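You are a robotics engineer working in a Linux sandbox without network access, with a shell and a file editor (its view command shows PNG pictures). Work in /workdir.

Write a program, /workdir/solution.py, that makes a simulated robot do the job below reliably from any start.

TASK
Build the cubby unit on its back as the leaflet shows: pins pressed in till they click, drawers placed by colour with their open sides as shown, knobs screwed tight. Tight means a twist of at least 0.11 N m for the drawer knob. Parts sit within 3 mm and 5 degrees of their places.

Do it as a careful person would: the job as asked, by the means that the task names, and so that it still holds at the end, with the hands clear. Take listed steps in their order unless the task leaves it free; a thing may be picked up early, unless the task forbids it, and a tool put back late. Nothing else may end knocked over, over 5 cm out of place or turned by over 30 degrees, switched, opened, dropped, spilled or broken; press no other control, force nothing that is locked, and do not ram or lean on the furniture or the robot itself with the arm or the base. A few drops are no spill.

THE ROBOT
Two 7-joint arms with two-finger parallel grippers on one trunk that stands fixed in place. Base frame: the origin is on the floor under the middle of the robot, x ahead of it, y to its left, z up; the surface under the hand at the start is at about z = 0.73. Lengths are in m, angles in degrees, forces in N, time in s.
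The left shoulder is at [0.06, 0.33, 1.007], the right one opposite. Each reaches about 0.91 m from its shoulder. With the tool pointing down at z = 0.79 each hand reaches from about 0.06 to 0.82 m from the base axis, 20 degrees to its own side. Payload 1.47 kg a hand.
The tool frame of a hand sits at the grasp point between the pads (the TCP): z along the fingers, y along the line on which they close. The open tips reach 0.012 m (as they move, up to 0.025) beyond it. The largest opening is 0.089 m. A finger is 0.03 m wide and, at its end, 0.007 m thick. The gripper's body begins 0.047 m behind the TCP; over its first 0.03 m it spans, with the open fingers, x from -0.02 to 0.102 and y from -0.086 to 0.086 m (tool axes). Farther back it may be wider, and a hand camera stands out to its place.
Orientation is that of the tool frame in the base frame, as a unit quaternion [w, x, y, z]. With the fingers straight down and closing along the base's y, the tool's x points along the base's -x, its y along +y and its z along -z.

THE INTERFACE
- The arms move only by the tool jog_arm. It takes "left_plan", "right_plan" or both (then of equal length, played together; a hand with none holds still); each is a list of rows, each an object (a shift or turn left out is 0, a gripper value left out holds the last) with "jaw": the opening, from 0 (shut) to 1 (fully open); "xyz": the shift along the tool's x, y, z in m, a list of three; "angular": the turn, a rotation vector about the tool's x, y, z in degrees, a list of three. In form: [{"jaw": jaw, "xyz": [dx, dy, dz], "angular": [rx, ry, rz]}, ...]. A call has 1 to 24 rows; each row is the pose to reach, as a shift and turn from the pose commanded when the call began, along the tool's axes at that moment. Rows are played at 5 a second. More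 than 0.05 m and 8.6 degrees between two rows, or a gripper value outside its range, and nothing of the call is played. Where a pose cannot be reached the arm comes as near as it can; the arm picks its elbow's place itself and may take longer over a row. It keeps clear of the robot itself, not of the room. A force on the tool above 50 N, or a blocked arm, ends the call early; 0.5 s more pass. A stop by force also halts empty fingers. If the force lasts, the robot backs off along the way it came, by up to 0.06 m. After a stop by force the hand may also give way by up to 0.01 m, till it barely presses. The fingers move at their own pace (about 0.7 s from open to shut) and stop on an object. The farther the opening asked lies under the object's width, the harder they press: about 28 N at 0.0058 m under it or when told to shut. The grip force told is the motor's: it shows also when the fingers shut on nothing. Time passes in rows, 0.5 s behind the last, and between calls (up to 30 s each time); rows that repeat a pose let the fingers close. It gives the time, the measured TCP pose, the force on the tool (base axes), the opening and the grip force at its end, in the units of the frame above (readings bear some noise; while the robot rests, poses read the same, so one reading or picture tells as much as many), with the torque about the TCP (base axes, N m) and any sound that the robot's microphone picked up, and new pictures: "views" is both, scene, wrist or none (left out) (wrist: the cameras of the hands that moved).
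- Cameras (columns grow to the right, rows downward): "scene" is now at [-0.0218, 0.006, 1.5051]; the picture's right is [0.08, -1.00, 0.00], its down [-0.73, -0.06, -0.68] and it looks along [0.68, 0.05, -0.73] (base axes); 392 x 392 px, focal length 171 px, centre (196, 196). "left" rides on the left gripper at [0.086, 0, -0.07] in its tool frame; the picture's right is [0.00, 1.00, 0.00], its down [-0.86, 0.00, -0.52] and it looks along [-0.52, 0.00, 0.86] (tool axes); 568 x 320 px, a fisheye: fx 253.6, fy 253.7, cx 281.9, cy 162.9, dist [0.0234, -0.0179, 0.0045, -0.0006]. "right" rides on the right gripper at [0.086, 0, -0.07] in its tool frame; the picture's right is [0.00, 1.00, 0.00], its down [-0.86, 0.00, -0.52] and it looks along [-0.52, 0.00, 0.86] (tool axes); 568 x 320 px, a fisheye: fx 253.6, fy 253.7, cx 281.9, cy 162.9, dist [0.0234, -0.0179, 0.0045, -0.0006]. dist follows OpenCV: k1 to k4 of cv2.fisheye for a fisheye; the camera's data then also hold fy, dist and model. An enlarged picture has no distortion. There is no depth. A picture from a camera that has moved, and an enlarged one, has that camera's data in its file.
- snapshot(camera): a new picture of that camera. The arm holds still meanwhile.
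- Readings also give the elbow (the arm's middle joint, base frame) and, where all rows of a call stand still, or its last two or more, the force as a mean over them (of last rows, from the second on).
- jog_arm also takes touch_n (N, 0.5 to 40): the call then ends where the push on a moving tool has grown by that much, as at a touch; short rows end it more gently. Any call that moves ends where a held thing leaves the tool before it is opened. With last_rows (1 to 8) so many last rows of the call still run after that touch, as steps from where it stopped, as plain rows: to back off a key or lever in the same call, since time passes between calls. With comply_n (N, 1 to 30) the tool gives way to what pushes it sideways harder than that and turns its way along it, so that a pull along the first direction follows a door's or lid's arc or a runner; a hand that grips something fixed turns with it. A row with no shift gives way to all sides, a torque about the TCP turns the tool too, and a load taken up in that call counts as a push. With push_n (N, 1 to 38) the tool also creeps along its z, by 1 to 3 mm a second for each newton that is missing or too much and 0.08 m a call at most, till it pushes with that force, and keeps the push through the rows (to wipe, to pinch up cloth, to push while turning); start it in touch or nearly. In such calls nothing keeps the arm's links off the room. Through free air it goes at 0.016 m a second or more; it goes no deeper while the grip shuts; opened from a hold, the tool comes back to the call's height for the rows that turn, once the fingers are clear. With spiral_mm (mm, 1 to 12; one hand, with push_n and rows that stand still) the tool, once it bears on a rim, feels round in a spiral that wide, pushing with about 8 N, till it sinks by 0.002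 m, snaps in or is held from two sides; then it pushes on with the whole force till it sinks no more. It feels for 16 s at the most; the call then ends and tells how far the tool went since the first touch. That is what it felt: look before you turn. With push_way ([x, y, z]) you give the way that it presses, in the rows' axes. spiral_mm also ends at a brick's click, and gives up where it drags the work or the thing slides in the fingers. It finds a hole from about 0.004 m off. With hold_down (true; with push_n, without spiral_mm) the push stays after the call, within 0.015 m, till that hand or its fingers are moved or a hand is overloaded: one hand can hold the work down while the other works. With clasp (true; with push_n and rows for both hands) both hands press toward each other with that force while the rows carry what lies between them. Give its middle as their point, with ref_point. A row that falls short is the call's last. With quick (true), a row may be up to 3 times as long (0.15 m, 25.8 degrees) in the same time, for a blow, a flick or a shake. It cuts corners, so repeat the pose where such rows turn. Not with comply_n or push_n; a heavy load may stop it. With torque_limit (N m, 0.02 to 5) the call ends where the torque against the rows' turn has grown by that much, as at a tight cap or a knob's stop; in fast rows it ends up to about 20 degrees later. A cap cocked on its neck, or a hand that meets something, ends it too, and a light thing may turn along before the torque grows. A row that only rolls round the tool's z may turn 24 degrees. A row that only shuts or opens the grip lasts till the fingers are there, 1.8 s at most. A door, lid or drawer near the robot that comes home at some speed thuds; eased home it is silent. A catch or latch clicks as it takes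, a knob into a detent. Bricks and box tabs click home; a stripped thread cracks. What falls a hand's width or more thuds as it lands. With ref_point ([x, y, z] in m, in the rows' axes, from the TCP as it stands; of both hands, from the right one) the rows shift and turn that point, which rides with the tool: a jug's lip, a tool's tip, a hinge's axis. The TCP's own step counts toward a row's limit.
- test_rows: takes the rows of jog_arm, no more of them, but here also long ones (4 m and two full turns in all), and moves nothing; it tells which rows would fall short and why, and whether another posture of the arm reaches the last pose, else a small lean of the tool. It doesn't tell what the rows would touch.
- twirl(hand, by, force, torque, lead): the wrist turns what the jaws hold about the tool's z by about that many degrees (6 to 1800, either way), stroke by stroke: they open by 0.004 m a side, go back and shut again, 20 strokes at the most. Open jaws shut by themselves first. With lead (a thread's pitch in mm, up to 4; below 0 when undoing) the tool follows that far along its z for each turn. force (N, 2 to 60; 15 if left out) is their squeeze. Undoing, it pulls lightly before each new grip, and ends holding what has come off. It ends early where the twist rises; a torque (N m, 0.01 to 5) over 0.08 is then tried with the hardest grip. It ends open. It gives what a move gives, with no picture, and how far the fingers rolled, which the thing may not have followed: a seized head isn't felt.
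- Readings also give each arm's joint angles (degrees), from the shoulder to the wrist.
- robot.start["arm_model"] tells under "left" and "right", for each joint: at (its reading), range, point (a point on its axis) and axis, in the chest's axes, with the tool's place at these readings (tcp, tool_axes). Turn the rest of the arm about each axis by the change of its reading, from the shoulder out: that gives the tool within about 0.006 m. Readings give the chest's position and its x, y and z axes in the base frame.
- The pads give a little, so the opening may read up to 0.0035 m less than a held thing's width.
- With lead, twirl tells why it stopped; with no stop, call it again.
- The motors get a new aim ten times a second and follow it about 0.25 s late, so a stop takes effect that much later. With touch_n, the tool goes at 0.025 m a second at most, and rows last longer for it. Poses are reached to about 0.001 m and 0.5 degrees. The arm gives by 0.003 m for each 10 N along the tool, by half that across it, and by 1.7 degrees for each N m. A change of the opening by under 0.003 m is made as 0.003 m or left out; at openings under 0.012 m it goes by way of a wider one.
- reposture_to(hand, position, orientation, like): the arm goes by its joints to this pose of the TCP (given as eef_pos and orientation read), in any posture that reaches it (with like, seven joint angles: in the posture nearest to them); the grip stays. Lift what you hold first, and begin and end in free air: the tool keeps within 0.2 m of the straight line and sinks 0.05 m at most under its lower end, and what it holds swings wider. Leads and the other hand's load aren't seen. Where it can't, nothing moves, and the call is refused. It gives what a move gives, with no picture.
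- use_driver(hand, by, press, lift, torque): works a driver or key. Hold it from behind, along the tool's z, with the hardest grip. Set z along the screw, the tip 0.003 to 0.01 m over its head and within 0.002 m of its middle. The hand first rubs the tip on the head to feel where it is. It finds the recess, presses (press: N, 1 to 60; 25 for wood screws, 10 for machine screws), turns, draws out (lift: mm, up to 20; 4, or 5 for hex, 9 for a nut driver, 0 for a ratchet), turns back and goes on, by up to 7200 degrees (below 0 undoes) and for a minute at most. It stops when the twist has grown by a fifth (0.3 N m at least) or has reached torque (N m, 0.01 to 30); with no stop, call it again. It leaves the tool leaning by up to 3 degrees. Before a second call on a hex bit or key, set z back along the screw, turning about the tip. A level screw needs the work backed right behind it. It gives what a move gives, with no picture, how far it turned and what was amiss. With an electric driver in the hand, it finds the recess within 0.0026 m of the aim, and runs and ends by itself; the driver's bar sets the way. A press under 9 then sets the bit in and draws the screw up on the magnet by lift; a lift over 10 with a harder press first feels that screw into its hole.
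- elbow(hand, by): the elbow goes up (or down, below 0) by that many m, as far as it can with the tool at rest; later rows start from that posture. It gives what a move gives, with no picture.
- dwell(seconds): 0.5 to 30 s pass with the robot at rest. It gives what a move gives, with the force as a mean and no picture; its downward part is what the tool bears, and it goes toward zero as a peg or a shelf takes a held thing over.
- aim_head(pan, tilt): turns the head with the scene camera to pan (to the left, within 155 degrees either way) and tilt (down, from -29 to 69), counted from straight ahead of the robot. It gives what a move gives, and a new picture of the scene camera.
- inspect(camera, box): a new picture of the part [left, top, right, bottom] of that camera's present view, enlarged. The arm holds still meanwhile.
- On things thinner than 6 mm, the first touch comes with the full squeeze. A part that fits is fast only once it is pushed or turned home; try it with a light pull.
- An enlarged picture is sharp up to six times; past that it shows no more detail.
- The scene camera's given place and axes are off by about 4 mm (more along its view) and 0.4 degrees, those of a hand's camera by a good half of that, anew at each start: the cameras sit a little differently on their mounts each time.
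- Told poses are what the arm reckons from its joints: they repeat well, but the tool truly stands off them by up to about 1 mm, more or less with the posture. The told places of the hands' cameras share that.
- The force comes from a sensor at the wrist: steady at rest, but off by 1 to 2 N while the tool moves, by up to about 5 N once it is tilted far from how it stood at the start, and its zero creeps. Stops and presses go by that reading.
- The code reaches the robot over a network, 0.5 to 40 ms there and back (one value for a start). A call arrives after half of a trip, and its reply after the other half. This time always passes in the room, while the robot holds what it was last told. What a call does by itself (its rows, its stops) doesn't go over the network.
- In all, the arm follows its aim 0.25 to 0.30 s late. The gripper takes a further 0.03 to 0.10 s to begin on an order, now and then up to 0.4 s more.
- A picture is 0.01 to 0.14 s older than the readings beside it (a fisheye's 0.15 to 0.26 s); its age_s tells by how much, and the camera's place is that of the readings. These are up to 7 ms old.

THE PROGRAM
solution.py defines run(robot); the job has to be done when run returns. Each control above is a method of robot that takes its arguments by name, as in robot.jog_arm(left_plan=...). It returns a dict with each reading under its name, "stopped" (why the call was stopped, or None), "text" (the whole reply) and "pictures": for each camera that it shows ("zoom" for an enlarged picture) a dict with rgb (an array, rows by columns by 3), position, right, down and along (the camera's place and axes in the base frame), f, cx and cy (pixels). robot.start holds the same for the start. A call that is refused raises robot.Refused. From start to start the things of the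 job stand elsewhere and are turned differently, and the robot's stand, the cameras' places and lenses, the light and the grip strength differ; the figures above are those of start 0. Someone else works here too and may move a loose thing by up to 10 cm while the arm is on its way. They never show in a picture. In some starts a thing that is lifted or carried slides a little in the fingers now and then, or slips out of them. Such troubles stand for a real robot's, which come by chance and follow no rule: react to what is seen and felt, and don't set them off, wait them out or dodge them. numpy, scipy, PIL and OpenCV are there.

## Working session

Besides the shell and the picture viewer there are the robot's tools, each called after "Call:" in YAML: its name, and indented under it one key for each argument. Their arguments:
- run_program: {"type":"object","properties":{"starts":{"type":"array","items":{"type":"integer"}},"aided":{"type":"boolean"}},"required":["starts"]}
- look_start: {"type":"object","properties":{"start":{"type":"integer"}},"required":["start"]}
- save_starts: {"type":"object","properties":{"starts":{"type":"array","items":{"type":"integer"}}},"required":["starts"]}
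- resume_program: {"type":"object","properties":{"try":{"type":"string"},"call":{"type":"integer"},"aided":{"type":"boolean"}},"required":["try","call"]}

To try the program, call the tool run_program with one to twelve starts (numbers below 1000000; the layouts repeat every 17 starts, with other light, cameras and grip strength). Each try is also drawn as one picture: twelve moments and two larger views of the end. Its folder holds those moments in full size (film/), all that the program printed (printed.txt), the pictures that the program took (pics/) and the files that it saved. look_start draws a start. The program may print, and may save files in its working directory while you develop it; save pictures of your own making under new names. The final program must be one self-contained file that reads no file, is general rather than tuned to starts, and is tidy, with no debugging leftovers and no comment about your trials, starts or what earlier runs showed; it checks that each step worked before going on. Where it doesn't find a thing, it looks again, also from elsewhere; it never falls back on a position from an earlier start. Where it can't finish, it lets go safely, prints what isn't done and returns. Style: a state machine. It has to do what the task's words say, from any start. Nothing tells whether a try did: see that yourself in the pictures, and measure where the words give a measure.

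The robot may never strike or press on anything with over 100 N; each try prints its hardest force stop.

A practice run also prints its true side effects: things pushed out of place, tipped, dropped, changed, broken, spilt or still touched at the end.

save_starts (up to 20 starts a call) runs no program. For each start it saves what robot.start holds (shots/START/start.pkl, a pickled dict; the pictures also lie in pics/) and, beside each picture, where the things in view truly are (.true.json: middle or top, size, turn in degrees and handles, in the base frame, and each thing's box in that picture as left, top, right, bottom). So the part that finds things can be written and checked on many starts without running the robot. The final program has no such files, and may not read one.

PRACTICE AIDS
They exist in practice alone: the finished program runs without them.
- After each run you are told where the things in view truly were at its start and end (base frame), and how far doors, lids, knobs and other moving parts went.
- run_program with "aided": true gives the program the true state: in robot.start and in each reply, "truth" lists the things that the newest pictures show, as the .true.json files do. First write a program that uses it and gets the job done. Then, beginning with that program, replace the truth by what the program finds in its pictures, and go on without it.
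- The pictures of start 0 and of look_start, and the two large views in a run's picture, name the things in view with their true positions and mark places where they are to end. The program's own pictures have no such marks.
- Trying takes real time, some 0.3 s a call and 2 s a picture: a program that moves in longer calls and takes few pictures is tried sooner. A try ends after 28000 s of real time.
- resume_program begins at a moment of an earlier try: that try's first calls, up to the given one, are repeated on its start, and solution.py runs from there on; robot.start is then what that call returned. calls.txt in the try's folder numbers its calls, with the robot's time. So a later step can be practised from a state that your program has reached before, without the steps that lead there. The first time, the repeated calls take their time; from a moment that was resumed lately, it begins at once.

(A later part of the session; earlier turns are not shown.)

```bash
cd /workdir && sed -n 331,660p parts/50_job.py; cat dbg.py
```

```text
        step.goes += 1
        if step.goes > 2 * PATIENCE:
            return State.FINISH
        if step.part and not self.world.strays():
            return State.FASTEN
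        wanted = self.world.strays() or [part for part in self.world.loose() if part.shape is step.shape]
        self.hold = self.plan_hold(wanted) or self.plan_hold(self.world.neighbours(wanted))
        if self.hold:
            return State.PICK
        ways = [push for part in wanted * step.stumped for push in pushes(self.rig.arms, self.world, part)]
        self.push, step.stumped = min(ways, key=lambda push: push.cost, default=None), bool(wanted)
        if self.push:
            return State.SHOVE
        for part in wanted:
            self.hint = part.middle
            self.world.forget(part)
        raise Trouble(f'there is no {step.shape.name} that a hand can take')

    def plan_hold(self, parts):
        """The hold on one of these parts that begins the cheapest way, if there is any way."""
        arms, options = self.rig.arms, []
        entries = {part: strains(arms, part.shape, [part.pose], self.world.solids(part))[:, 0]
                   + grasps_of(part.shape).cost for part in parts}
        for part in sorted(entries, key=lambda part: entries[part].min()):
            if entries[part].min() < np.inf and (not options or min(options)[0] > DIRECT_ENOUGH + 2):
                routes = Routes(arms, self.world, self.step, part)
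                options.append((*routes.best(entries[part]), len(options), routes))
        if not options or min(options)[0] == np.inf:
            return None
        _, a, n, _, self.routes = min(options)
        return Hold(arms[a], self.routes.part, self.routes.grasps.tool[n])

    def shove(self):
        """Pushes a part that no hand can take to where there is more room."""
        _, arm, part, start, end = self.push
        self.travel(arm, start @ shift(0, 0, -STANDOFF), 0, onward=[start, end])
        self.descend(arm, start, free=0.04)
        arm.feel(end, 10)
        arm.mishaps.append(start)
        arm.move(shift(0.004 * unit(start[:3, 3] - end[:3, 3])) @ arm.aim)
        self.withdraw(arm)
        return self.search_again(part, part.middle + (end - start)[:3, 3])

    def pick(self):
        """Looks at the part from just over it, takes it and lifts it."""
        (arm, part, grasp), width = self.hold, self.width
        tool = part.pose @ grasp
        release = self.routes.legs[self.rig.arms.index(arm)][self.nearest_grasp()].goal @ grasp
        self.travel(arm, tool @ shift(0, 0, -STANDOFF), width + SPREAD,
                    onward=[tool, raised(tool, 0.15), raised(release, 0.1), release])
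        planned = part.pose
        if not self.world.confirm(part, self.close_look(part, arm)):
            raise Trouble(f'the {part.shape.name} is not where it was')
        if part.shape.is_round:
            part.pose = frame(part.pose[:3, 3], planned[:3, 1], part.pose[:3, 2])
        if apart(part.pose, planned) > 0.01:
            if self.step.goes > 4:
                arm.mishaps.append(tool)
            return State.CHOOSE
        tool = part.pose @ grasp
        arm.move(tool @ shift(0, 0, -STANDOFF + 0.02))
        self.descend(arm, tool, free=0.04)
        arm.jaws(0)
        self.holding, self.setbacks = self.grips(), 0
        if not self.holding:
            arm.mishaps.append(tool)
            raise Trouble(f'the fingers missed the {part.shape.name}')
        if arm.feel(raised(arm.aim, 0.012), 8)['stopped']:
            self.holding = False
            raise Trouble(f'the {part.shape.name} did not come free')
        arm.move(raised(arm.aim, 0.075), settle=1)
        return State.ROUTE

    def route(self):
        """Finds the held part's next leg; after many setbacks it is set aside."""
        self.check_hold()
        a, n = self.rig.arms.index(self.hold.arm), self.nearest_grasp()
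        if self.routes is None or self.routes.legs[a][n].cost > 3 * DIRECT_ENOUGH:
            step = self.step if self.setbacks < SETBACKS else None
            self.routes = Routes(self.rig.arms, self.world, step, self.hold.part)
            entry = np.full_like(self.routes.costs(), np.inf)
            entry[a, n] = 0
            self.routes.best(entry)
        self.leg, self.routes = self.routes.legs[a][n], None
        if self.leg.kind is None:
            raise Trouble(f'there is no way on for the {self.hold.part.shape.name}')
        return self.leg.kind

    def carry(self, height):
        """Brings the held part to a height over the goal of its leg."""
        tool = self.leg.goal @ self.hold.grasp
        self.travel(self.hold.arm, raised(tool, height), onward=[tool])
        self.check_hold()

    def line_up(self, goal):
        """Sets the held part squarely at a pose nearby, its foot first, and tells how far aside or askew it was."""
        arm, part, grasp = self.hold
        if part.shape.is_round:
            goal = frame(goal[:3, 3], part.pose[:3, 1], goal[:3, 2])
        error = apart(raised(part.pose, goal[2, 3] - part.pose[2, 3]), goal)
        if error > 0.04:
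            raise Trouble(f'the {part.shape.name} is held otherwise than planned')
        foot = -part.shape.size[2] * Z
        arm.move(shift((apply(goal, foot) - apply(part.pose, foot)) * [1, 1, 0]) @ arm.aim, goal @ grasp, settle=1)
        self.check_hold()
        return error

    def set_down(self):
        """Sets the part on the mat, for a better grasp."""
        arm, part, _ = self.hold
        self.carry(HOVER)
        self.measure_hold(self.close_look(part, arm, None))
        self.line_up(raised(self.leg.goal, 0.012))
        arm.feel(raised(arm.aim, -0.018), 4, step=0.003)
        part.pose = arm.pose @ inv(self.hold.grasp)
        self.withdraw(arm, self.width + SPREAD)
        level = levelled(part.shape, part.pose, self.world.levels(part.middle))
        if level is None or self.setbacks >= SETBACKS:
            return self.search_again(part, part.middle)
        part.pose, part.slack = level, sliding(part.shape)
        part.orient([], None, may_flip=False)
        return State.CHOOSE

    def hand_over(self):
        """Passes the part to the other hand in the air."""
        giver, part, _ = self.hold
        taker, grasps, width = self.rig.other(giver), grasps_of(part.shape), self.width
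        self.carry(0)
        if self.measure_hold(self.close_look(part, giver, None)):
            return State.ROUTE
        tool = part.pose @ grasps.tool[self.leg.grasp]
        self.go(taker, tool @ shift(0, 0, -STANDOFF - 0.02), grasps.width[self.leg.grasp] + SPREAD, onward=[tool])
        self.world.confirm(part, self.close_look(part, taker, giver), axes=giver.pose)
        self.descend(taker, part.pose @ grasps.tool[self.leg.grasp], free=0.05)
        taker.jaws(0)
        if abs(taker.opening - grasps.width[self.leg.grasp]) > 0.0045:
            taker.jaws(grasps.width[self.leg.grasp] + SPREAD)
            taker.move(taker.aim @ shift(0, 0, -STANDOFF))
            raise Trouble('the other hand missed the part')
        self.hold, self.arm = Hold(taker, part, grasps.tool[self.leg.grasp]), taker
        giver.jaws(min(FULL_OPENING, width + SPREAD))
        giver.move(giver.aim @ shift(0, 0, -STANDOFF))
        return State.ROUTE

    def fit(self):
        """Lowers the part into its place by feel; where it meets a rim, it is eased off, aimed and set on anew."""
        (arm, part, _), step = self.hold, self.step
        rise = self.leg.goal[2, 3] - step.target[2, 3]
        symmetry = inv(step.target) @ raised(self.leg.goal, -rise)
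        self.carry(step.fit.entry - rise + HOVER)
        self.watch()
        for offset in PECKS:
            self.take_aim(symmetry, offset)
            step.tried = True
            depth = part.pose[2, 3] - step.target[2, 3] - (rise if rise > 0.001 else -0.002)
            arm.feel(raised(arm.aim, -depth), step.fit.force, step=0.003)
            self.check_hold()
            left_over = part.pose[2, 3] - step.target[2, 3]
            if left_over < step.fit.engaged:
                break
            if arm.feel(raised(arm.aim, 0.004), 20)['stopped']:
                raise Trouble(f'the {part.shape.name} is stuck')
            self.check_hold()
        else:
            raise Trouble(f'the {part.shape.name} does not go in')
        step.part, step.fast = part, not part.shape.is_round and left_over < rise + 0.002
        if part.shape is not KNOB:
            self.withdraw(arm, self.width + LET_GO)
        if not step.fast:
            return State.FASTEN
        part.pose = step.target
        return State.CHECK

    def take_aim(self, symmetry, offset):
        """Lines the held part up over its place, and looks again as long as that takes much.

        A part that is on its way in stays just as high as its higher end, lest it pull others out.
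        """
        step, part = self.step, self.hold.part
        for looks_left in (3, 2, 1, 0):
            views = self.look_at_place(part)
            in_doubt = self.measure_hold(views) and looks_left > 0
            if step.on:
                step.on.part.slack = sliding(step.on.shape) / 2
                self.world.confirm(step.on.part, views)
            height = part.pose[2, 3] + abs(part.pose[2, 0]) * part.shape.size[0] / 2 - step.target[2, 3] + 0.002
            if height > step.fit.entry:
                height = step.fit.entry + 0.006 + in_doubt * HOVER
            if self.line_up(shift(offset + height * Z) @ step.target @ symmetry) < 0.005 and not in_doubt:
                break

    def fasten(self):
        """Screws a knob tight, or presses any other part home; a pin has to click."""
        step, part = self.step, self.step.part
        if part.shape is KNOB:
            self.screw(step, part)
        else:
            self.press_home(step, part)
        step.fast, part.pose = True, step.target
        return State.CHECK

    def from_above(self, part, tools, opening):
        """The arm and the pose among these that are handiest for working on a part."""
        room = crowding((HAND + fingers(opening)).gaps(tools, self.world.solids(part), 0.1 * Z))
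        costs = np.array([arm.approach(tools) + room + 5 * apart(tools, arm.aim) for arm in self.rig.arms])
        if costs.min() == np.inf:
            raise Trouble(f'no hand gets at the {part.shape.name}')
        a, k = np.unravel_index(costs.argmin(), costs.shape)
        return self.rig.arms[a], tools[k]

    def press_home(self, step, part):
        top = step.target[:3, 3] + (0.009 if part.shape in DRAWERS.values() else 0) * Z
        tools = np.array([shift(top + tip_length(0) * Z) @ turn(Z, degrees) @ FINGERS_DOWN
                          for degrees in range(0, 360, 10)])
        arm, tool = self.from_above(part, tools, 0)
        self.travel(arm, raised(tool, step.fit.engaged + 0.012), 0, onward=[tool])
        for force in PRESS_FORCES:
            reply = arm.feel(raised(tool, -0.016), force, step=0.003)
            home = abs(arm.pose[2, 3] - tool[2, 3]) < (0.004 if 'snap' in reply['text'] else 0.002)
            arm.move(raised(tool, arm.pose[2, 3] - tool[2, 3] + 0.015))
            if home:
                break
        arm.move(raised(tool, STANDOFF), opening=FULL_OPENING, settle=1)
        if not home:
            raise Trouble(f'the {part.shape.name} did not go home')

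    def screw(self, step, part):
        """Starts the thread with the grip that brought the knob, and goes on with deep and centred ones."""
        arm, opening = self.arm, KNOB_WIDTH + SPREAD
        centre = (part.pose if not self.holding else step.target)[:2, 3]
        deep = shift(*centre, step.target[2, 3] - 0.015 + tip_length(KNOB_WIDTH))
        if self.holding:
            self.holding, tool = False, frame(deep[:3, 3], arm.aim[:3, 1], -Z)
            arm.twirl(by=360, lead=KNOB_PITCH)
        else:
            arm, tool = self.from_above(part, deep @ np.array(KNOB.symmetry) @ FINGERS_DOWN, opening)
            self.travel(arm, raised(tool, 0.04), opening, onward=[tool])
        for _ in range(6):
            self.descend(arm, tool, free=max(arm.aim[2, 3] - tool[2, 3], 0))
            reply = arm.twirl(by=720, lead=KNOB_PITCH, torque=KNOB_TORQUE)
            if reply['stopped']:
                break
        self.withdraw(arm, opening)
        if 'torque asked for' not in (reply['stopped'] or ''):
            raise Trouble(f'the knob did not get tight: {reply["stopped"]}')

    def check(self):
        """Looks whether the part has come to its place."""
        step, part = self.step, self.step.part
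        views = self.look_at_place(part)
        part.slack = anyhow(part.shape) / 2
        if not self.world.confirm(part, views, least=0.25) or not step.done:
            raise Trouble(f'the {part.shape.name} does not show in its place')
        part.pose = step.target
        return State.CHOOSE

    def recover(self):
        """Gets the hand clear after a trouble, and goes on from what is left."""
        arm, self.routes = self.arm, None
        if self.holding and self.grips():
            arm.feel(raised(arm.aim, np.clip(self.world.origin[2, 3] + 0.15 - arm.aim[2, 3], 0.002, 0.09)), 25)
            self.setbacks += 1 if isinstance(self.trouble, OutOfReach) else 2
            if self.setbacks < 2 * SETBACKS:
                return State.ROUTE
            self.put_away()
            return self.search_again(self.hold.part, arm.pose[:3, 3])
        dropped, self.holding, tcp = self.holding, False, arm.pose[:3, 3]
        if self.world and tcp[2] < self.world.origin[2, 3] + 0.13:
            arm.jaws(min(arm.opening + LET_GO, FULL_OPENING))
            arm.play(arm.path([arm.aim @ shift(0, 0, -0.05)], step=0.02))
        if not self.world or not self.world.steps:
            return State.FIND_KIT
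        if isinstance(self.trouble, OutOfReach) and not dropped:
            return State.CHOOSE
        part = self.step and (self.step.part or self.hold and self.hold.part)
        if not part:
            return State.SURVEY
        towards_hand = unit(tcp - part.middle) * max(norm(tcp - part.middle) - 0.05, 0)
        return self.search_again(part, part.middle + dropped * towards_hand)

    def review(self):
        """Looks the whole unit over from several sides."""
        self.look_round(apply(self.world.origin, (0, 0, 0.06)), least=0.36)
        if not all(step.done for step in self.world.steps):
            self.hold = None
            raise Trouble('the unit is not as the leaflet shows')
        return State.FINISH

    def put_away(self):
        """Lowers the held part onto a free spot of the mat, or else where it is."""
        arm, part, grasp = self.hold
        for spot in self.world.free_spots(part, count=1):
            with suppress(Trouble):
                self.travel(arm, shift((spot - arm.aim @ inv(grasp))[:3, 3] * [1, 1, 0]) @ arm.aim)
        arm.feel(raised(arm.aim, -0.35), 4)
        self.withdraw(arm, self.width + LET_GO)

    def finish(self):
        """Lets go of what is held, takes the hands away and tells what is not done."""
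        try:
            if self.holding:
                self.put_away()
            for arm in self.rig.arms:
                self.park(arm)
        except Trouble as trouble:
            print(f'The hands could not be parked: {trouble}')
        steps = self.world.steps if self.world else []
        undone = [step.shape.name for step in steps if not step.done] if steps else ['everything']
        print(f'Not done: {", ".join(undone)}.' if undone else 'The cubby unit is built.')
        return State.DONE


def run(robot):
    Job(robot).run()


# ======== practice only
import pickle, time, traceback, builtins
_log = open('log.txt', 'w'); _J = [None]; _N = [0]
np.set_printoptions(suppress=True, linewidth=220, precision=1, legacy='1.25')
def log(*a):
    j = _J[0]; _log.write(('%6.1f ' % j.rig.readings['t'] if j else '') + ' '.join(map(str, a)) + '\n'); _log.flush()
def print(*a): log('!!', *a)
def pstr(p):
    w = _J[0].world; q = inv(w.origin) @ p if w else p
    return '%s y%.0f t%.1f' % ((q[:3, 3] * 1e3).round(1), bearing(q[:3, 0]), angle_between(Z, q[:3, 2]))
def truth_err(part):
    T = _J[0].rig.readings.get('truth') or []
    lo, hi = part.solids.bounds(); c = (lo.min(0) + hi.max(0)) / 2
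    key = part.shape.name.split()[-1] if part.shape not in DRAWERS.values() else part.shape.name
    key = {'panel': 'side', 'board': 'shelf'}.get(key, key)
    T = [t for t in T if key in t['name'] and (key != 'knob' or 'small' not in t['name']) and norm(c - t['centre']) < .03]
    if not T: return ''
    t = min(T, key=lambda t: norm(c - t['centre']))
    return 'ERR%s ty%s tt%s' % (((c - t['centre']) * 1e3).round(1), t['yaw'], t['tilt'])
_pic = Eyes.picture
def picture(self, arm, point, radius):
    v = _pic(self, arm, point, radius); v.n = _N[0]; _N[0] += 1
    p = dict(self.rig.readings['pictures']['zoom']); ok, p['rgb'] = cv2.imencode('.png', p['rgb'])
    pickle.dump((p, arm.side if arm else 'scene', v.screens.columns, self.rig.readings.get('truth')), open('v%03d.pkl' % v.n, 'wb'))
    return v
Eyes.picture = picture
def dump(name, extra):
    j = _J[0]; w = j.world
    pickle.dump(dict(origin=w.origin, props=[p.columns for p in w.props], colours=w.colours, parts=[(p.shape.name, p.pose, p.slack) for p in w.parts],
                     steps=[(w.parts.index(s.part) if s.part in w.parts else None, s.fast) for s in w.steps],
                     cams={k: (c.mount, c.wood) for k, c in j.eyes.cameras.items()}, **extra), open(name + '.pkl', 'wb'))
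_conf = World.confirm; _quiet = [0]
def confirm(self, part, views, axes=None, least=0.3):
    before = part.pose
    if not _quiet[0]: dump('c%03d' % views[0].n, dict(views=[v.n for v in views], part=self.parts.index(part), axes=axes))
    ok = _conf(self, part, views, axes, least)
    s0, s1 = (match(part.shape, p, views, self.solids(part), .65) for p in (before, part.pose))
    d = (part.pose - before)[:3, 3] * 1e3
    if not _quiet[0] or not ok or norm(d) > 2:
        log('  confirm', part.shape.name, [v.n for v in views], ok, '%.2f>%.2f' % (s0, s1), 'd', d, 'rot %.1f' % (angle_between(before[:3, 2], part.pose[:3, 2])), pstr(part.pose), truth_err(part), *([(part.votes - part.votes[0]).round(2).tolist()] if part.votes.any() else []))
    return ok
World.confirm = confirm
_al = World.align
def align(self, views):
    dump('a%03d' % views[0].n, dict(views=[v.n for v in views])); o = self.origin; t = views[1].told
    _al(self, views); q = inv(o) @ self.origin; m = inv(o) @ views[1].told @ inv(t) @ o
    log('  align', (q[:2, 3] * 1e3).round(1), '%.2f' % bearing(q[:3, 0]), 'aside', (m[:3, 3] * 1e3).round(1), 'eye', (apply(inv(o), views[1].eye) * 1e3).round(0))
World.align = align
_upd = World.update
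def update(self, views, centre, reach, least):
    dump('u%03d' % views[0].n, dict(views=[v.n for v in views], centre=centre, least=least))
    t = time.process_time(); old = list(self.parts); _quiet[0] = 1; _upd(self, views, centre, reach, least); _quiet[0] = 0
    log('  update', [v.n for v in views], pstr(shift(centre)), 'cpu %.0f' % (time.process_time() - t), 'missing', {k.name: n for k, n in self.missing().items()})
    for p in self.parts:
        if p not in old: log('    +', p.shape.name, '%.2f' % match(p.shape, p.pose, views, self.solids(p)), pstr(p.pose), truth_err(p))
World.update = update
_call = Rig.call; _C = [0]
def call(self, tool, **kw):
    _C[0] += 1
    r = _call(self, tool, **kw)
    heard = [l for l in r['text'].split('\n') if 'heard' in l]
    if r['stopped'] or heard or tool in ('twirl', 'reposture_to') or 'spiral_mm' in kw or 'fall short' in r['text']:
        a = _J[0].arm; a = next((b for b in self.arms if b.side == kw.get('hand') or b.side + '_plan' in kw), a)
        log('   #%d' % _C[0], tool, {k: v for k, v in kw.items() if 'plan' not in k and k not in ('push_way', 'position', 'orientation', 'hand')}, (r['stopped'] or (r['text'] if tool == 'test_rows' else '')).split('; the commanded')[0].replace('the force on the tool changed by as much as was asked', 'touch')[:170], heard, 'tcp', pstr(a.pose).split(' y')[0], 'w%.1f' % (a.opening * 1e3), *([a.reading('joint angles')] if tool in ('test_rows', 'reposture_to') else []))
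    return r
Rig.call = call
def _wrap(name):
    f = getattr(Job, name)
    def g(self):
        _J[0] = self; t = time.process_time()
        if name == 'choose' and self.world.steps:
            k = next((i for i, s in enumerate(self.world.steps) if not s.done), 99)
            if k >= STOP_AT: return State.REVIEW if k == 99 else State.FINISH
        if name not in ('choose', 'route', 'check'): log(name.upper(), '#%d' % _C[0])
        if sum(self.troubles.values()) >= MAX_TROUBLES and name not in ('finish',): return State.FINISH
        s = f(self)
        if name == 'choose' and s is State.PICK:
            a, part, g = self.hold; tool = part.pose @ g; leg = self.routes.legs[self.rig.arms.index(a)][self.nearest_grasp()]
            log('STEP', self.world.steps.index(self.step), part.shape.name, a.side, pstr(part.pose), 'lean %.0f roll %.0f' % (angle_between(-Z, tool[:3, 2]), a.roll_for(tool)), 'g', g[:3, 3] * 1e3, 'w%.0f' % (self.width * 1e3), leg.kind.name, '%.1f' % leg.cost, 'cpu %.1f' % (time.process_time() - t))
        if s is State.SHOVE: p = self.push; log('PUSH', p.part.shape.name, pstr(p.part.pose), p.arm.side, pstr(p.start), '>', pstr(p.end), '%.1f' % p.cost, 'cpu %.1f' % (time.process_time() - t))
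        if name == 'route': log('  leg', self.leg.kind.name, pstr(self.leg.goal), '%.1f' % self.leg.cost)
        if name == 'calibrate': log(self.world.origin[:3, 3] * 1e3, self.world.colours, *[(k, (c.mount[:3, 3] * 1e3).round(1), rotvec(c.mount).round(2).tolist(), c.wood.round(2).tolist()) for k, c in self.eyes.cameras.items()])
        if name == 'read_leaflet' and STOP_AT == -2 or name == 'calibrate' and STOP_AT == -1: builtins.print(self.world.origin[:2, 3] * 1e3, self.world.colours); return State.DONE
        return s
    setattr(Job, name, g)
for _s in State:
    if _s is not State.DONE: _wrap(_s.name.lower())
DROPS = {}; _rng = []; _left = [None, None]
_play = Arm.play
def play(self, poses, opening=None, **o):
    j = _J[0]
    if DROPS and j and j.holding and j.hold.arm is self and not o and opening is None and len(poses) > 2:
        if not _rng: _rng.append(np.random.default_rng(SEED + int(1e6 * abs(j.world.origin[0, 3])) % 100000))
        if _left[0] is not j.step:
            _left[:] = j.step, (int(_rng[0].choice([2, 3, 4, 5, 6, 7, 8, 9, 10, 11, 12, 13])) if _rng[0].random() < DROPS.get(j.step.shape.name.split()[-1], 0) else 10 ** 6)
        if _left[1] < len(poses):
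            k = _left[1]; _left[1] = 10 ** 6; poses = poses[:k + 2][:20]
            plan = self.plan(poses); rows = plan[self.side + '_plan']
            for r in rows[max(0, len(rows) - 3):]: r['jaw'] = (self.opening + .012) / FULL_OPENING
            r = self.rig.call('jog_arm', **plan); self.aim = self.pose; _play(self, [self.aim] * 2); r = _play(self, [self.aim], 0.0)
            log('  INJECTED DROP at', pstr(self.pose)); r['stopped'] = 'dropped'; return r
        _left[1] -= len(poses)
    return _play(self, poses, opening, **o)
Arm.play = play
RESUME = None; SEED = 0
def _resume(robot):
    import base64
    d, start = pickle.loads(base64.b64decode(RESUME)); now = robot.start
    class R:
        Refused = robot.Refused
        def __getattr__(self, k): return getattr(robot, k)
    r = R(); r.start = start; start['pictures'] = {k: dict(p, rgb=np.zeros(p['rgb'])) for k, p in start['pictures'].items()}
    j = Job(r); j.rig.readings.update(now); _J[0] = j
    for a in j.rig.arms: a.aim = a.pose
    SH = {s.name: s for s in [PANEL, SIDE, SHELF, DIVIDER, PIN, KNOB, PIN_BLOCK, *DRAWERS.values()]}
    w = j.world = World(d['origin']); w.props = [Solids(*c) for c in d['props']]; w.colours = d['colours']
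    w.parts = [Part(SH[n], p, s) for n, p, s in d['parts']]; w.steps = leaflet_steps(w.origin, w.colours)
    for s, (k, f) in zip(w.steps, d['steps']): s.part = None if k is None else w.parts[k]; s.fast = s.tried = f
    for k, (m, wood) in d['cams'].items(): j.eyes.cameras[k].mount = m; j.eyes.cameras[k].wood = wood
    j.find_kit = lambda: State.CHOOSE
    j.run()
_run = run; MAX_TROUBLES = 6
def run(robot):
    try: _resume(robot) if RESUME else _run(robot)
    except Exception: log(traceback.format_exc()); builtins.print('CRASH')
    j = _J[0]; builtins.print('done', sum(s.done for s in j.world.steps), 'troubles', sum(j.troubles.values()))
```

```bash
cd /workdir && cat parts/30_vision.py
```

```text
# ---------------------------------------------------------------- vision

BINS = 12
GLARE = 5.35
PALETTE = {
    # The middle and the spread of log brightness, log red / green and log green / blue.
    'wood': ((-0.6, 0.02, 0.02), (1.4, 0.11, 0.14)),
    'beech': ((-0.6, 0.08, 0.08), (1.3, 0.1, 0.14)),
    'black': ((-1.2, -0.05, -0.05), (0.9, 0.14, 0.14)),
    'mat': ((-0.5, -0.17, -0.15), (0.8, 0.09, 0.12)),
    'white': ((0.05, -0.09, -0.2), (0.5, 0.11, 0.13)),
    'brass': ((-0.7, 0.08, 0.52), (1.6, 0.14, 0.28)),
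    'red': ((-0.6, 0.6, -0.13), (0.9, 0.3, 0.17)),
    'yellow': ((-0.35, 0.03, 0.62), (1.0, 0.13, 0.45)),
    'green': ((-0.5, -0.56, 0.2), (0.9, 0.25, 0.17)),
    'blue': ((-0.45, -0.42, -0.58), (0.9, 0.25, 0.22)),
}
TONES, SPREADS = np.array([PALETTE[colour] for colour in COLOURS]).transpose(1, 0, 2)
TO_TONE = np.array([[1 / 3, 1, 0], [1 / 3, -1, 1], [1 / 3, 0, -1]])


def told_pose(picture):
    pose = shift(picture['position'])
    axes = np.column_stack([picture['right'], picture['down'], picture['along']])
    pose[:3, :3] = Rotation.from_matrix(axes).as_matrix()
    return pose


class Camera:
    """A camera's correction: how it sits on its mount, and how it renders the back panel's wood."""

    def __init__(self, slack):
        self.slack = np.repeat(slack, 3)
        self.mount = np.eye(4)
        self.wood = None

    def estimate(self, view):
        """Takes the tone of wood roughly from the brightest part of a picture of the whole kit."""
        tones = view.tones[view.free]
        self.wood = np.median(tones[tones[:, 0] > np.percentile(tones[:, 0], 85)], 0) + (-0.05, 0.08, 0.18)

    def balance(self, views, origin):
        """Takes the tone of wood from the back panel at this pose."""
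        points = apply(origin, [(x, y, 0) for x in (-0.06, 0, 0.06) for y in (-0.07, 0, 0.07)])
        spots = [(view, *view.index(view.project(points))) for view in views if view.camera is self]
        if not any(free.any() for *_, free in spots):
            raise Trouble('a camera does not show the back panel')
        self.wood = np.median(np.concatenate([view.tones[row, column][free] for view, row, column, free in spots]), 0)


class View:
    """An enlarged picture, with the solids of the robot that may hide things in it."""

    def __init__(self, picture, camera, screens):
        self.camera, self.screens = camera, screens
        self.told = told_pose(picture)
        self.focal, self.centre = picture['f'], np.array([picture['cx'], picture['cy']]) - 0.5
        self.image = np.log(cv2.GaussianBlur(picture['rgb'].astype(np.float32), (0, 0), 0.7) + 12)
        self.size = len(self.image)

    @property
    def pose(self):
        return self.told @ self.camera.mount

    @property
    def eye(self):
        return self.pose[:3, 3]

    def move(self, motion):
        self.told, self.screens = motion @ self.told, self.screens.at(motion)

    def project(self, points):
        local = apply(inv(self.pose), points)
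        return local[..., :2] / np.maximum(local[..., 2:], 1e-3) * self.focal + self.centre

    def rays(self, pixels):
        flat = (pixels - self.centre) / self.focal
        return np.concatenate([flat, np.ones_like(flat[..., :1])], -1) @ self.pose[:3, :3].T

    def index(self, pixels):
        """Rows and columns of these pixels, and which of them show more than the robot."""
        column, row = np.moveaxis(np.clip(pixels + 0.5, 0, self.size - 1).astype(int), -1, 0)
        return row, column, self.free[row, column]

    def shows(self, point):
        return self.index(self.project(point))[2]

    @cached_property
    def free(self):
        cells = np.stack(np.meshgrid(*[np.arange(2, self.size, 4.0)] * 2), -1)
        hidden = self.screens.hide(self.eye, self.eye + 2 * self.rays(cells.reshape(-1, 2)), 0.0005)
        free = ~np.kron(hidden.reshape(cells.shape[:2]), np.ones((4, 4), bool))[:self.size, :self.size]
        return ndimage.binary_erosion(free, iterations=3)

    @cached_property
    def tones(self):
        return cv2.GaussianBlur(self.image, (0, 0), 1.2) @ TO_TONE

    @cached_property
    def edges(self):
        """For each direction, how near each pixel is to a clear edge that runs that way."""
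        dx, dy = (cv2.Sobel(self.image, -1, *order, scale=1 / 8) for order in ((1, 0), (0, 1)))
        cosine, sine = (cv2.GaussianBlur(part.sum(2), (0, 0), 1) for part in (dy * dy - dx * dx, -2 * dx * dy))
        strength, angle = np.hypot(cosine, sine) ** 0.5, np.arctan2(sine, cosine)
        strength = np.maximum(strength - 2 * np.median(strength), 0)
        strength /= strength + 0.03
        maps = []
        for k in range(BINS):
            near = strength * np.exp(8 * (np.cos(angle - np.float32(2 * np.pi * k / BINS)) - 1))
            for _ in range(6):
                near = np.maximum(near, 0.72 * cv2.dilate(near, None))
            maps.append(near)
        return (np.array(maps) * 255).astype(np.uint8)

    @cached_property
    def lines(self):
        """The two ends of each straight edge in the picture."""
        finder = cv2.createLineSegmentDetector()
        channels = np.clip((self.image - 2.4) * 80, 0, 255).astype(np.uint8).transpose(2, 0, 1)
        ends = np.concatenate([np.reshape(found, (-1, 2, 2)) for found in
                               (finder.detect(channel.copy())[0] for channel in channels[::2]) if found is not None])
        length = norm(ends[:, 1] - ends[:, 0], axis=1) * self.index(ends.mean(1))[2]
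        return ends[np.argsort(-length)[:min(700, (length > 12).sum())]]

    def edge_at(self, pixels, ways):
        row, column, free = self.index(pixels)
        direction = np.rint(np.arctan2(ways[..., 1], ways[..., 0]) * (BINS / np.pi)).astype(int) % BINS
        return self.edges[direction, row, column] / 255, free

    def colour_at(self, pixels, tags):
        row, column, free = self.index(pixels)
        tones = self.tones[row, column]
        off = (tones - self.camera.wood - TONES[tags]) / SPREADS[tags]
        glint = (tones[..., 0] > GLARE) & (tags == COLOURS.index('brass'))
        return np.maximum(1 / (1 + (off * off).sum(-1) ** 2 / 4), 0.7 * glint), free

    def facing(self, marks, eyes):
        """Which marks face each of the eyes; these are given in the marks' frame."""
        least = np.where(marks.tag < 0, 0, 0.3) * norm(eyes - marks.point[:1].sum(0), axis=-1, keepdims=True)
        first, second = (eyes @ normal.T - (marks.point * normal).sum(1) > least
                         for normal in (marks.first, marks.second))
        return np.where(marks.tag == Marks.OUTLINE, first ^ second, first | second)

    def seen(self, marks, solids):
        """The edge marks in sight, each moved to where its eased edge shows."""
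        marks = marks[(marks.tag < 0) & self.facing(marks, self.eye)]
        marks = marks[self.shows(marks.point)]
        if len(marks):
            marks = marks[~solids.hide(self.eye, marks.point)]
        sight, corner = marks.point - self.eye, marks.first + marks.second
        grazing = unit(np.cross(sight, marks.way))
        grazing *= np.sign((grazing * corner).sum(1, keepdims=True))
        on_outline = (sight * marks.first).sum(1) * (sight * marks.second).sum(1) < 0
        bulge = np.where(on_outline[:, None], grazing, unit(corner))
        return marks.point + marks.radius[:, None] * (bulge - corner), marks.way, on_outline

    def offsets(self, points, ways, reach):
        """How far the picture's edges lie from the points: the normals, the distances and their weights."""
        sight = points - self.eye
        normals = unit(np.cross(sight, ways))
        pixels = self.project(points)
        across, along = ((self.project(points + 1e-4 * way) - pixels) * 1e4 for way in (normals, ways))
        reach = np.maximum(reach, 1.5 / norm(across, axis=1))[:, None]
        steps = np.linspace(-1.5, 1.5, 31) * reach
        spots = pixels[:, None] + steps[..., None] * across[:, None]

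        def sample(aside):
            where = (spots + aside[:, None]).astype(np.float32)
            return cv2.remap(self.image, where, None, cv2.INTER_LINEAR, borderMode=cv2.BORDER_REPLICATE)

        slope = norm(sum(sample(k * unit(along) + 0.7 * unit(across)) - sample(k * unit(along) - 0.7 * unit(across))
                         for k in (-1.5, 0, 1.5)), axis=2) / 4.2
        peaks = (slope[:, 1:-1] >= slope[:, :-2]) & (slope[:, 1:-1] >= slope[:, 2:])
        best = (peaks * slope[:, 1:-1] * np.exp(-(steps / reach)[:, 1:-1] ** 2)).argmax(1) + 1
        rows = np.arange(len(points))
        before, top, after = (slope[rows, best + k] for k in (-1, 0, 1))
        finer = np.clip((before - after) / np.minimum(2 * (before - 2 * top + after), -1e-9), -1, 1)
        weights = (top ** 2 / (top ** 2 + 0.04 ** 2) * norm(np.cross(unit(sight), ways), axis=1)
                   / (1 + (norm(sight, axis=1) / self.focal / 0.0007) ** 2))
        return normals, steps[rows, best] + finer * 0.1 * reach[:, 0], weights


def likeness(marks, poses, views, solids=None, trust=0.0):
    """How well the pictures show the marks at each pose, from 0 to 1.

    It tends to the trust where few marks are in sight, and with trust it bears with colours that a sheen has paled.
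    """
    is_edge = marks.tag < 0
    edge_marks, colour_marks = marks[is_edge], marks[~is_edge]
    totals = np.zeros((4, len(poses)))
    for view in views:
        to_camera = inv(view.pose) @ poses
        turned, offset = to_camera[:, :3, :3].transpose(0, 2, 1), to_camera[:, None, :3, 3]
        eyes = -(offset @ to_camera[:, :3, :3])[:, 0]
        for k, some in ((0, edge_marks), (2, colour_marks)):
            shown = view.facing(some, eyes)
            local = (some.point @ turned + offset)[shown]
            flat = local[:, :2] / np.maximum(local[:, 2:], 1e-3)
            which, mark = np.nonzero(shown)
            if k == 0:
                ways = (some.way @ turned)[shown]
                value, free = view.edge_at(flat * view.focal + view.centre, ways[:, :2] - flat * ways[:, 2:])
            else:
                value, free = view.colour_at(flat * view.focal + view.centre, some.tag[mark])
            if solids is not None and len(local):
                free &= ~solids.hide(view.eye, apply(view.pose, local))
            totals[k:k + 2] += [np.bincount(which, weights, len(poses)) for weights in (value * free, free)]
    edge, colour = ((totals[k] + share * trust) / (totals[k + 1] + share + 1e-9)
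                    for k, share in ((0, 0.04 * len(edge_marks)), (2, 0.02 * len(colour_marks))))
    return edge * (colour + (1 - colour) * trust / 2) if len(edge_marks) else colour


def distinct(poses, count):
    """The first so many of the poses that are not much like an earlier one."""
    chosen = poses[:1]
    for pose in poses[1:]:
        if len(chosen) < count and apart(pose, chosen, 0.03).min() > 0.008:
            chosen = np.concatenate([chosen, [pose]])
    return chosen


def jittered(shape, poses, slack, count, axes):
    """Each pose, and so many random steps from it of about the slack, in the given axes or round its middle."""
    random = np.random.default_rng(round(1e6 * slack[0]))
    steps = random.normal(size=(count, 6)) * slack * (random.random((count, 6)) < 0.7)
    motions = np.array([np.eye(4)] + [shift(step[:3]) @ turn(step[3:]) for step in steps])
    pivots = np.array([shift(apply(pose, shape.middle)) if axes is None else axes for pose in poses])[:, None]
    return pivots @ motions @ inv(pivots) @ poses[:, None]


def climb(shape, poses, views, slack, axes=None, keep=16):
    """The best of the poses, each improved by ever smaller random steps."""
    for marks, count in ((shape.sketch[shape.sketch.tag >= 0], 10000), (shape.sketch, 1500), (shape.sample, 600)):
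        scores = [likeness(marks, poses[k:k + 500], views) for k in range(0, len(poses), 500)]
        poses = poses[np.argsort(-np.concatenate(scores))[:count]]
    poses = distinct(poses, keep)
    for scale in (1, 0.7, 0.5, 0.35, 0.2):
        trials = jittered(shape, poses, slack * scale, 24, axes)
        scores = likeness(shape.sample, trials.reshape(-1, 4, 4), views).reshape(len(poses), -1)
        poses = trials[np.arange(len(poses)), scores.argmax(1)]
    scores = scores.max(1)
    return distinct(poses[np.argsort(-scores)[:np.sum(scores >= 0.45 * scores.max())]], keep)


def refine(shape, pose, views, solids, slack, axes=None, cameras=(), reaches=(0.003, 0.002, 0.0013, 0.001)):
    """Fits the shape's edges to the pictures; the listed cameras are corrected along with it."""
    axes = shift(apply(pose, shape.middle)) if axes is None else axes
    stiffness = np.diag(np.concatenate([slack, *(camera.slack for camera in cameras)]) ** -2.0)
    state = np.concatenate([np.zeros(6), *([*camera.mount[:3, 3], *rotvec(camera.mount)] for camera in cameras)])

    def rates(points, normals, origin):
        return np.hstack([normals @ origin[:3, :3],
                          np.radians(np.cross(points - origin[:3, 3], normals)) @ origin[:3, :3]])

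    for reach in reaches:
        now, found = moved(pose, state[:6], axes), []
        for view in views:
            points, ways, on_outline = view.seen(shape.marks.at(now), solids + shape.solids.at(now))
            if len(points):
                normals, offsets, weights = view.offsets(points, ways, reach)
                rows = [rates(points, normals, axes)]
                rows += [-rates(points, normals, view.pose) * (view.camera is camera) for camera in cameras]
                found.append((np.hstack(rows), offsets, weights * (0.5 + 0.5 * on_outline)))
        if not found:
            break
        rows, offsets, weights = map(np.concatenate, zip(*found))
        step = np.zeros_like(state)
        for width in (1, 0.6, 0.35):
            weighted = rows.T * weights / (1 + ((offsets - rows @ step) / (width * reach)) ** 2) / 0.001 ** 2
            step = np.linalg.solve(weighted @ rows + stiffness, weighted @ offsets - stiffness @ state)
        state = state + step
        for k, camera in enumerate(cameras, 1):
            camera.mount = moved(np.eye(4), state[6 * k:6 * k + 6], np.eye(4))
    return moved(pose, state[:6], axes)


def straight_edges(views, low, high):
    """The straight edges in a box of space that the views agree on, as pairs of ends."""
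    found = []
    for a, b in itertools.combinations(views, 2):
        rays = a.rays(a.lines), b.rays(b.lines)
        normal_a, normal_b = (unit(np.cross(ends[:, 0], ends[:, 1])) for ends in rays)
        depth = (normal_b @ (b.eye - a.eye)) / (rays[0] @ normal_b.T + 1e-12)
        middle = a.eye + np.einsum('ikj,ikx->ijx', depth, rays[0]) / 2
        i, j = np.nonzero(((middle > low) & (middle < high)).all(2) & (abs(normal_a @ normal_b.T) < 0.98))
        ends_a = a.eye + depth[i, :, j, None] * rays[0][i]
        ends_b = b.eye + rays[1][j] * ((normal_a[i] @ (a.eye - b.eye))[:, None]
                                       / (rays[1][j] * normal_a[i, None]).sum(2))[..., None]
        way = unit(ends_a[:, 1] - ends_a[:, 0])
        span_a, span_b = (np.sort(((ends - ends_a[:, :1]) * way[:, None]).sum(2)) for ends in (ends_a, ends_b))
        span = np.column_stack([np.maximum(span_a, span_b)[:, 0], np.minimum(span_a, span_b)[:, 1]])
        good = np.diff(span)[:, 0] > np.maximum(0.011, 0.4 * np.maximum(np.diff(span_a), np.diff(span_b))[:, 0])
        found.append((ends_a[:, :1] + span[..., None] * way[:, None])[good])
    ends = np.concatenate(found)
    points = ends[:, :1] + np.linspace(0.1, 0.9, 7)[:, None] * (ends[:, 1:] - ends[:, :1])
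    support = 0
    for view in views:
        pixels = view.project(points)
        value, free = view.edge_at(pixels, pixels[:, -1:] - pixels[:, :1])
        support += (free * np.maximum(value - 0.3, -0.1)).mean(1)
    ends = ends[np.argsort(-support * norm(ends[:, 1] - ends[:, 0], axis=1) ** 0.3)]
    cells = np.rint(np.hstack([ends.mean(1) / 0.005, np.diff(ends, axis=1)[:, 0] ** 2 / 0.0005]))
    return ends[np.sort(np.unique(cells, axis=0, return_index=True)[1])[:700]]


def box_guesses(shape, ends):
    """Poses at which a corner of the shape's body lies where two edges meet squarely, or where a level one ends."""
    tops = ends[:150][abs(ends[:150, 1, 2] - ends[:150, 0, 2]) < 0.003].reshape(-1, 1, 3)
    ends = np.concatenate([ends, tops - [0 * Z, 0.021 * Z]])
    way = unit(ends[:, 1] - ends[:, 0])
    i, j = np.nonzero(np.triu(abs(way @ way.T) < 0.1))
    between = ends[j, 0] - ends[i, 0]
    meet = abs((between * np.cross(way[i], way[j])).sum(1)) < 0.003
    i, j, between = i[meet], j[meet], between[meet]
    corner = ends[i, 0] + way[i] * ((between * way[i]).sum(1) - (between * way[j]).sum(1)
                                    * (way[i] * way[j]).sum(1))[:, None]
    legs, spans = [], []
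    for k in (i, j):
        span = ((ends[k] - corner[:, None]) * way[k, None]).sum(2)
        sign = np.sign(span.sum(1, keepdims=True))
        legs.append(way[k] * sign)
        spans.append(np.sort(span * sign))
    third = unit(np.cross(*legs))
    axes = np.stack([legs[0], np.cross(third, legs[0]), third], 2)
    poses = []
    for order in map(list, itertools.permutations(range(3))):
        size = shape.size[order]
        fits = np.all([(span[:, 0] > -0.004) & (span[:, 0] < 0.3 * length) & (span[:, 1] > 0.25 * length)
                       & (span[:, 1] < length + 0.005) for span, length in zip(spans, size)], 0)
        for side, flip_x, flip_z in itertools.product((-1, 1), (1, -1)[:3 - len(shape.symmetry)], (-1, 1)):
            own = axes[fits][:, :, np.argsort(order)]
            x, z = flip_x * own[:, :, 0], flip_z * own[:, :, 2]
            pose = np.tile(np.eye(4), (len(own), 1, 1))
            pose[:, :3] = np.stack([x, np.cross(z, x), z, corner[fits] + axes[fits] @ (size * [1, 1, side] / 2)
                                    + z * shape.size[2] / 2], 2)
            poses.append(pose)
    return np.concatenate(poses)


def round_guesses(shape, views, low, high):
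    """Poses at which the shape's head lies where the views show a round spot of its colour."""
    grid = np.stack(np.meshgrid(*map(np.arange, low, high, [0.004] * 3), indexing='ij'), -1)
    points, tag = grid.reshape(-1, 3), shape.sample.tag[-1]
    colours = [view.colour_at(view.project(points), tag) for view in views]
    count = sum(free for _, free in colours)
    likely = np.nonzero((sum(value * free for value, free in colours) > 0.45 * count) & (count > 1))[0]
    ring, score = np.array([turn(Z, degrees)[:2, 0] for degrees in range(0, 360, 30)]), np.zeros(len(points))
    for view, (colour, _) in zip(views, colours):
        radius = 0.53 * shape.size[0] * view.focal / norm(points[likely] - view.eye, axis=1)
        value, free = view.edge_at(view.project(points[likely])[:, None] + radius[:, None, None] * ring,
                                   ring[:, ::-1] * [-1, 1])
        score[likely] += (value * free).mean(1) * colour[likely] / (count[likely] + 1)
    score *= score == ndimage.maximum_filter(score.reshape(grid.shape[:3]), 5).ravel()
    leans = [turn(Z, heading) @ turn(Y, lean) for lean, step in ((0, 360), (45, 45), (90, 30), (135, 90), (180, 360))
             for heading in range(0, 360, step)]
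    return np.array([shift(points[k]) @ lean @ shift(-shape.middle) for k in np.argsort(-score)[:40] for lean in leans])


def anyhow(shape):
    """The slack of a pose that is free in every way."""
    return np.repeat([0.003, 0.25 / max(shape.size)], 3)


def sliding(shape):
    """The slack of a pose that rests on a level."""
    return anyhow(shape) * [1, 1, 0.01, 0.002, 0.002, 1]


def match(shape, pose, views, solids, trust=0.0):
    return likeness(shape.marks, pose[None], views, solids + shape.solids.at(pose), trust)[0]


def locate(shape, pose, views, solids, slack, axes=None):
    """A pose corrected as far as the pictures call for it, and how well it then shows."""
    starts = (pose, *climb(shape, jittered(shape, pose[None], slack, 400, axes)[0], views, slack / 3, axes, keep=2))
    poses = np.array([pose, *(refine(shape, start, views, solids, slack / 3, axes) for start in starts)])
    scores = np.array([match(shape, other, views, solids, trust=0.65) for other in poses])
    best = (scores - np.minimum(12 * apart(poses, pose), 0.12) - 0.03 * (apart(poses, pose) == 0)).argmax()
    return poses[best], scores[best]


def levelled(shape, pose, levels):
    """The pose squarely at rest on one of the levels, if it nearly is so."""
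    axis = 2 if shape.is_round else abs(pose[2, :3]).argmax()
    up, middle = pose[:3, axis] * np.sign(pose[2, axis]), shift(apply(pose, shape.middle))
    if angle_between(up, Z) > (25 if shape.is_round else 10):
        return None
    pose = moved(pose, [0, 0, 0, *unit(np.cross(up, Z)) * angle_between(up, Z)], middle)
    rise = min(np.array(levels) - shape.solids.at(pose).bottom(), key=abs)
    return raised(pose, rise) if abs(rise) < 0.006 else None


def openness(pose, views, solids):
    """How much the pictures speak for a drawer's open side being as in this pose.

    Inner corners show all along an open side, and it is dark under the front; a shadow comes up from the foot.
    """
    evidence = 0
    for view in views:
        aside, facing, _ = unit(apply(pose, (0, -0.025, -0.04)) - view.eye) @ pose[:3, :3]
        half = 0.021 - 0.002 * abs(aside) / max(facing, 0.18)
        points = apply(pose, [(x, -0.0255, z) for z in np.linspace(-0.017, -0.068, 18)
                              for x in np.linspace(-half, half, 27)])
        row, column, free = view.index(view.project(points))
        in_sight = (free & ~solids.hide(view.eye, points, 0.001)).reshape(18, -1).all(1)
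        lines = view.image[row, column, 0].reshape(18, -1)[in_sight]
        if len(lines) > 7:
            contrast = np.exp(np.log(abs(lines[:, 2:] - lines[:, :-2]).max(1) + 0.01).mean())
            gloom = np.percentile(lines, 90) - np.percentile(lines[:len(lines) // 3 + 1], 15) + 0.03
            verdict = np.interp(contrast * gloom, [0.03, 0.06, 0.13], [-1, 0, 1])
            evidence += np.interp(facing, [0.18, 0.3], [0, 1.5]) * verdict
    return evidence


def settle(shape, pose, views, solids, levels):
    """Yields a rough pose made exact, freely and at rest on a level, each time with its merit and its slack."""
    pose = refine(shape, pose, views, solids, anyhow(shape))
    yield 0.88 * match(shape, pose, views, solids) + 0.02 * pose[2, 2], pose, anyhow(shape) / 3
    pose = levelled(shape, pose, levels)
    if pose is not None:
        pose = refine(shape, pose, views, solids, sliding(shape))
        yield match(shape, pose, views, solids) + 0.02 * pose[2, 2], pose, sliding(shape)


def guesses(shapes, views, low, high):
    """Yields the shapes that may be in a box of space, each with a rough pose."""
    ends = None
    for shape in shapes:
        if shape.is_round:
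            poses = round_guesses(shape, views, low, high)
        else:
            ends = straight_edges(views, low, high) if ends is None else ends
            poses = box_guesses(shape, ends)
        middles = (poses @ [*shape.middle, 1])[:, :3]
        poses = poses[middles[:, 2] - abs(poses[:, 2, :3]) @ shape.size / 2 > low[2] - 0.006]
        if len(poses):
            for pose in climb(shape, poses, views, anyhow(shape), keep=40 if shape.is_round else 16):
                yield from ((shape, pose @ flip) for flip in (np.eye(4), *shape.flips))
```

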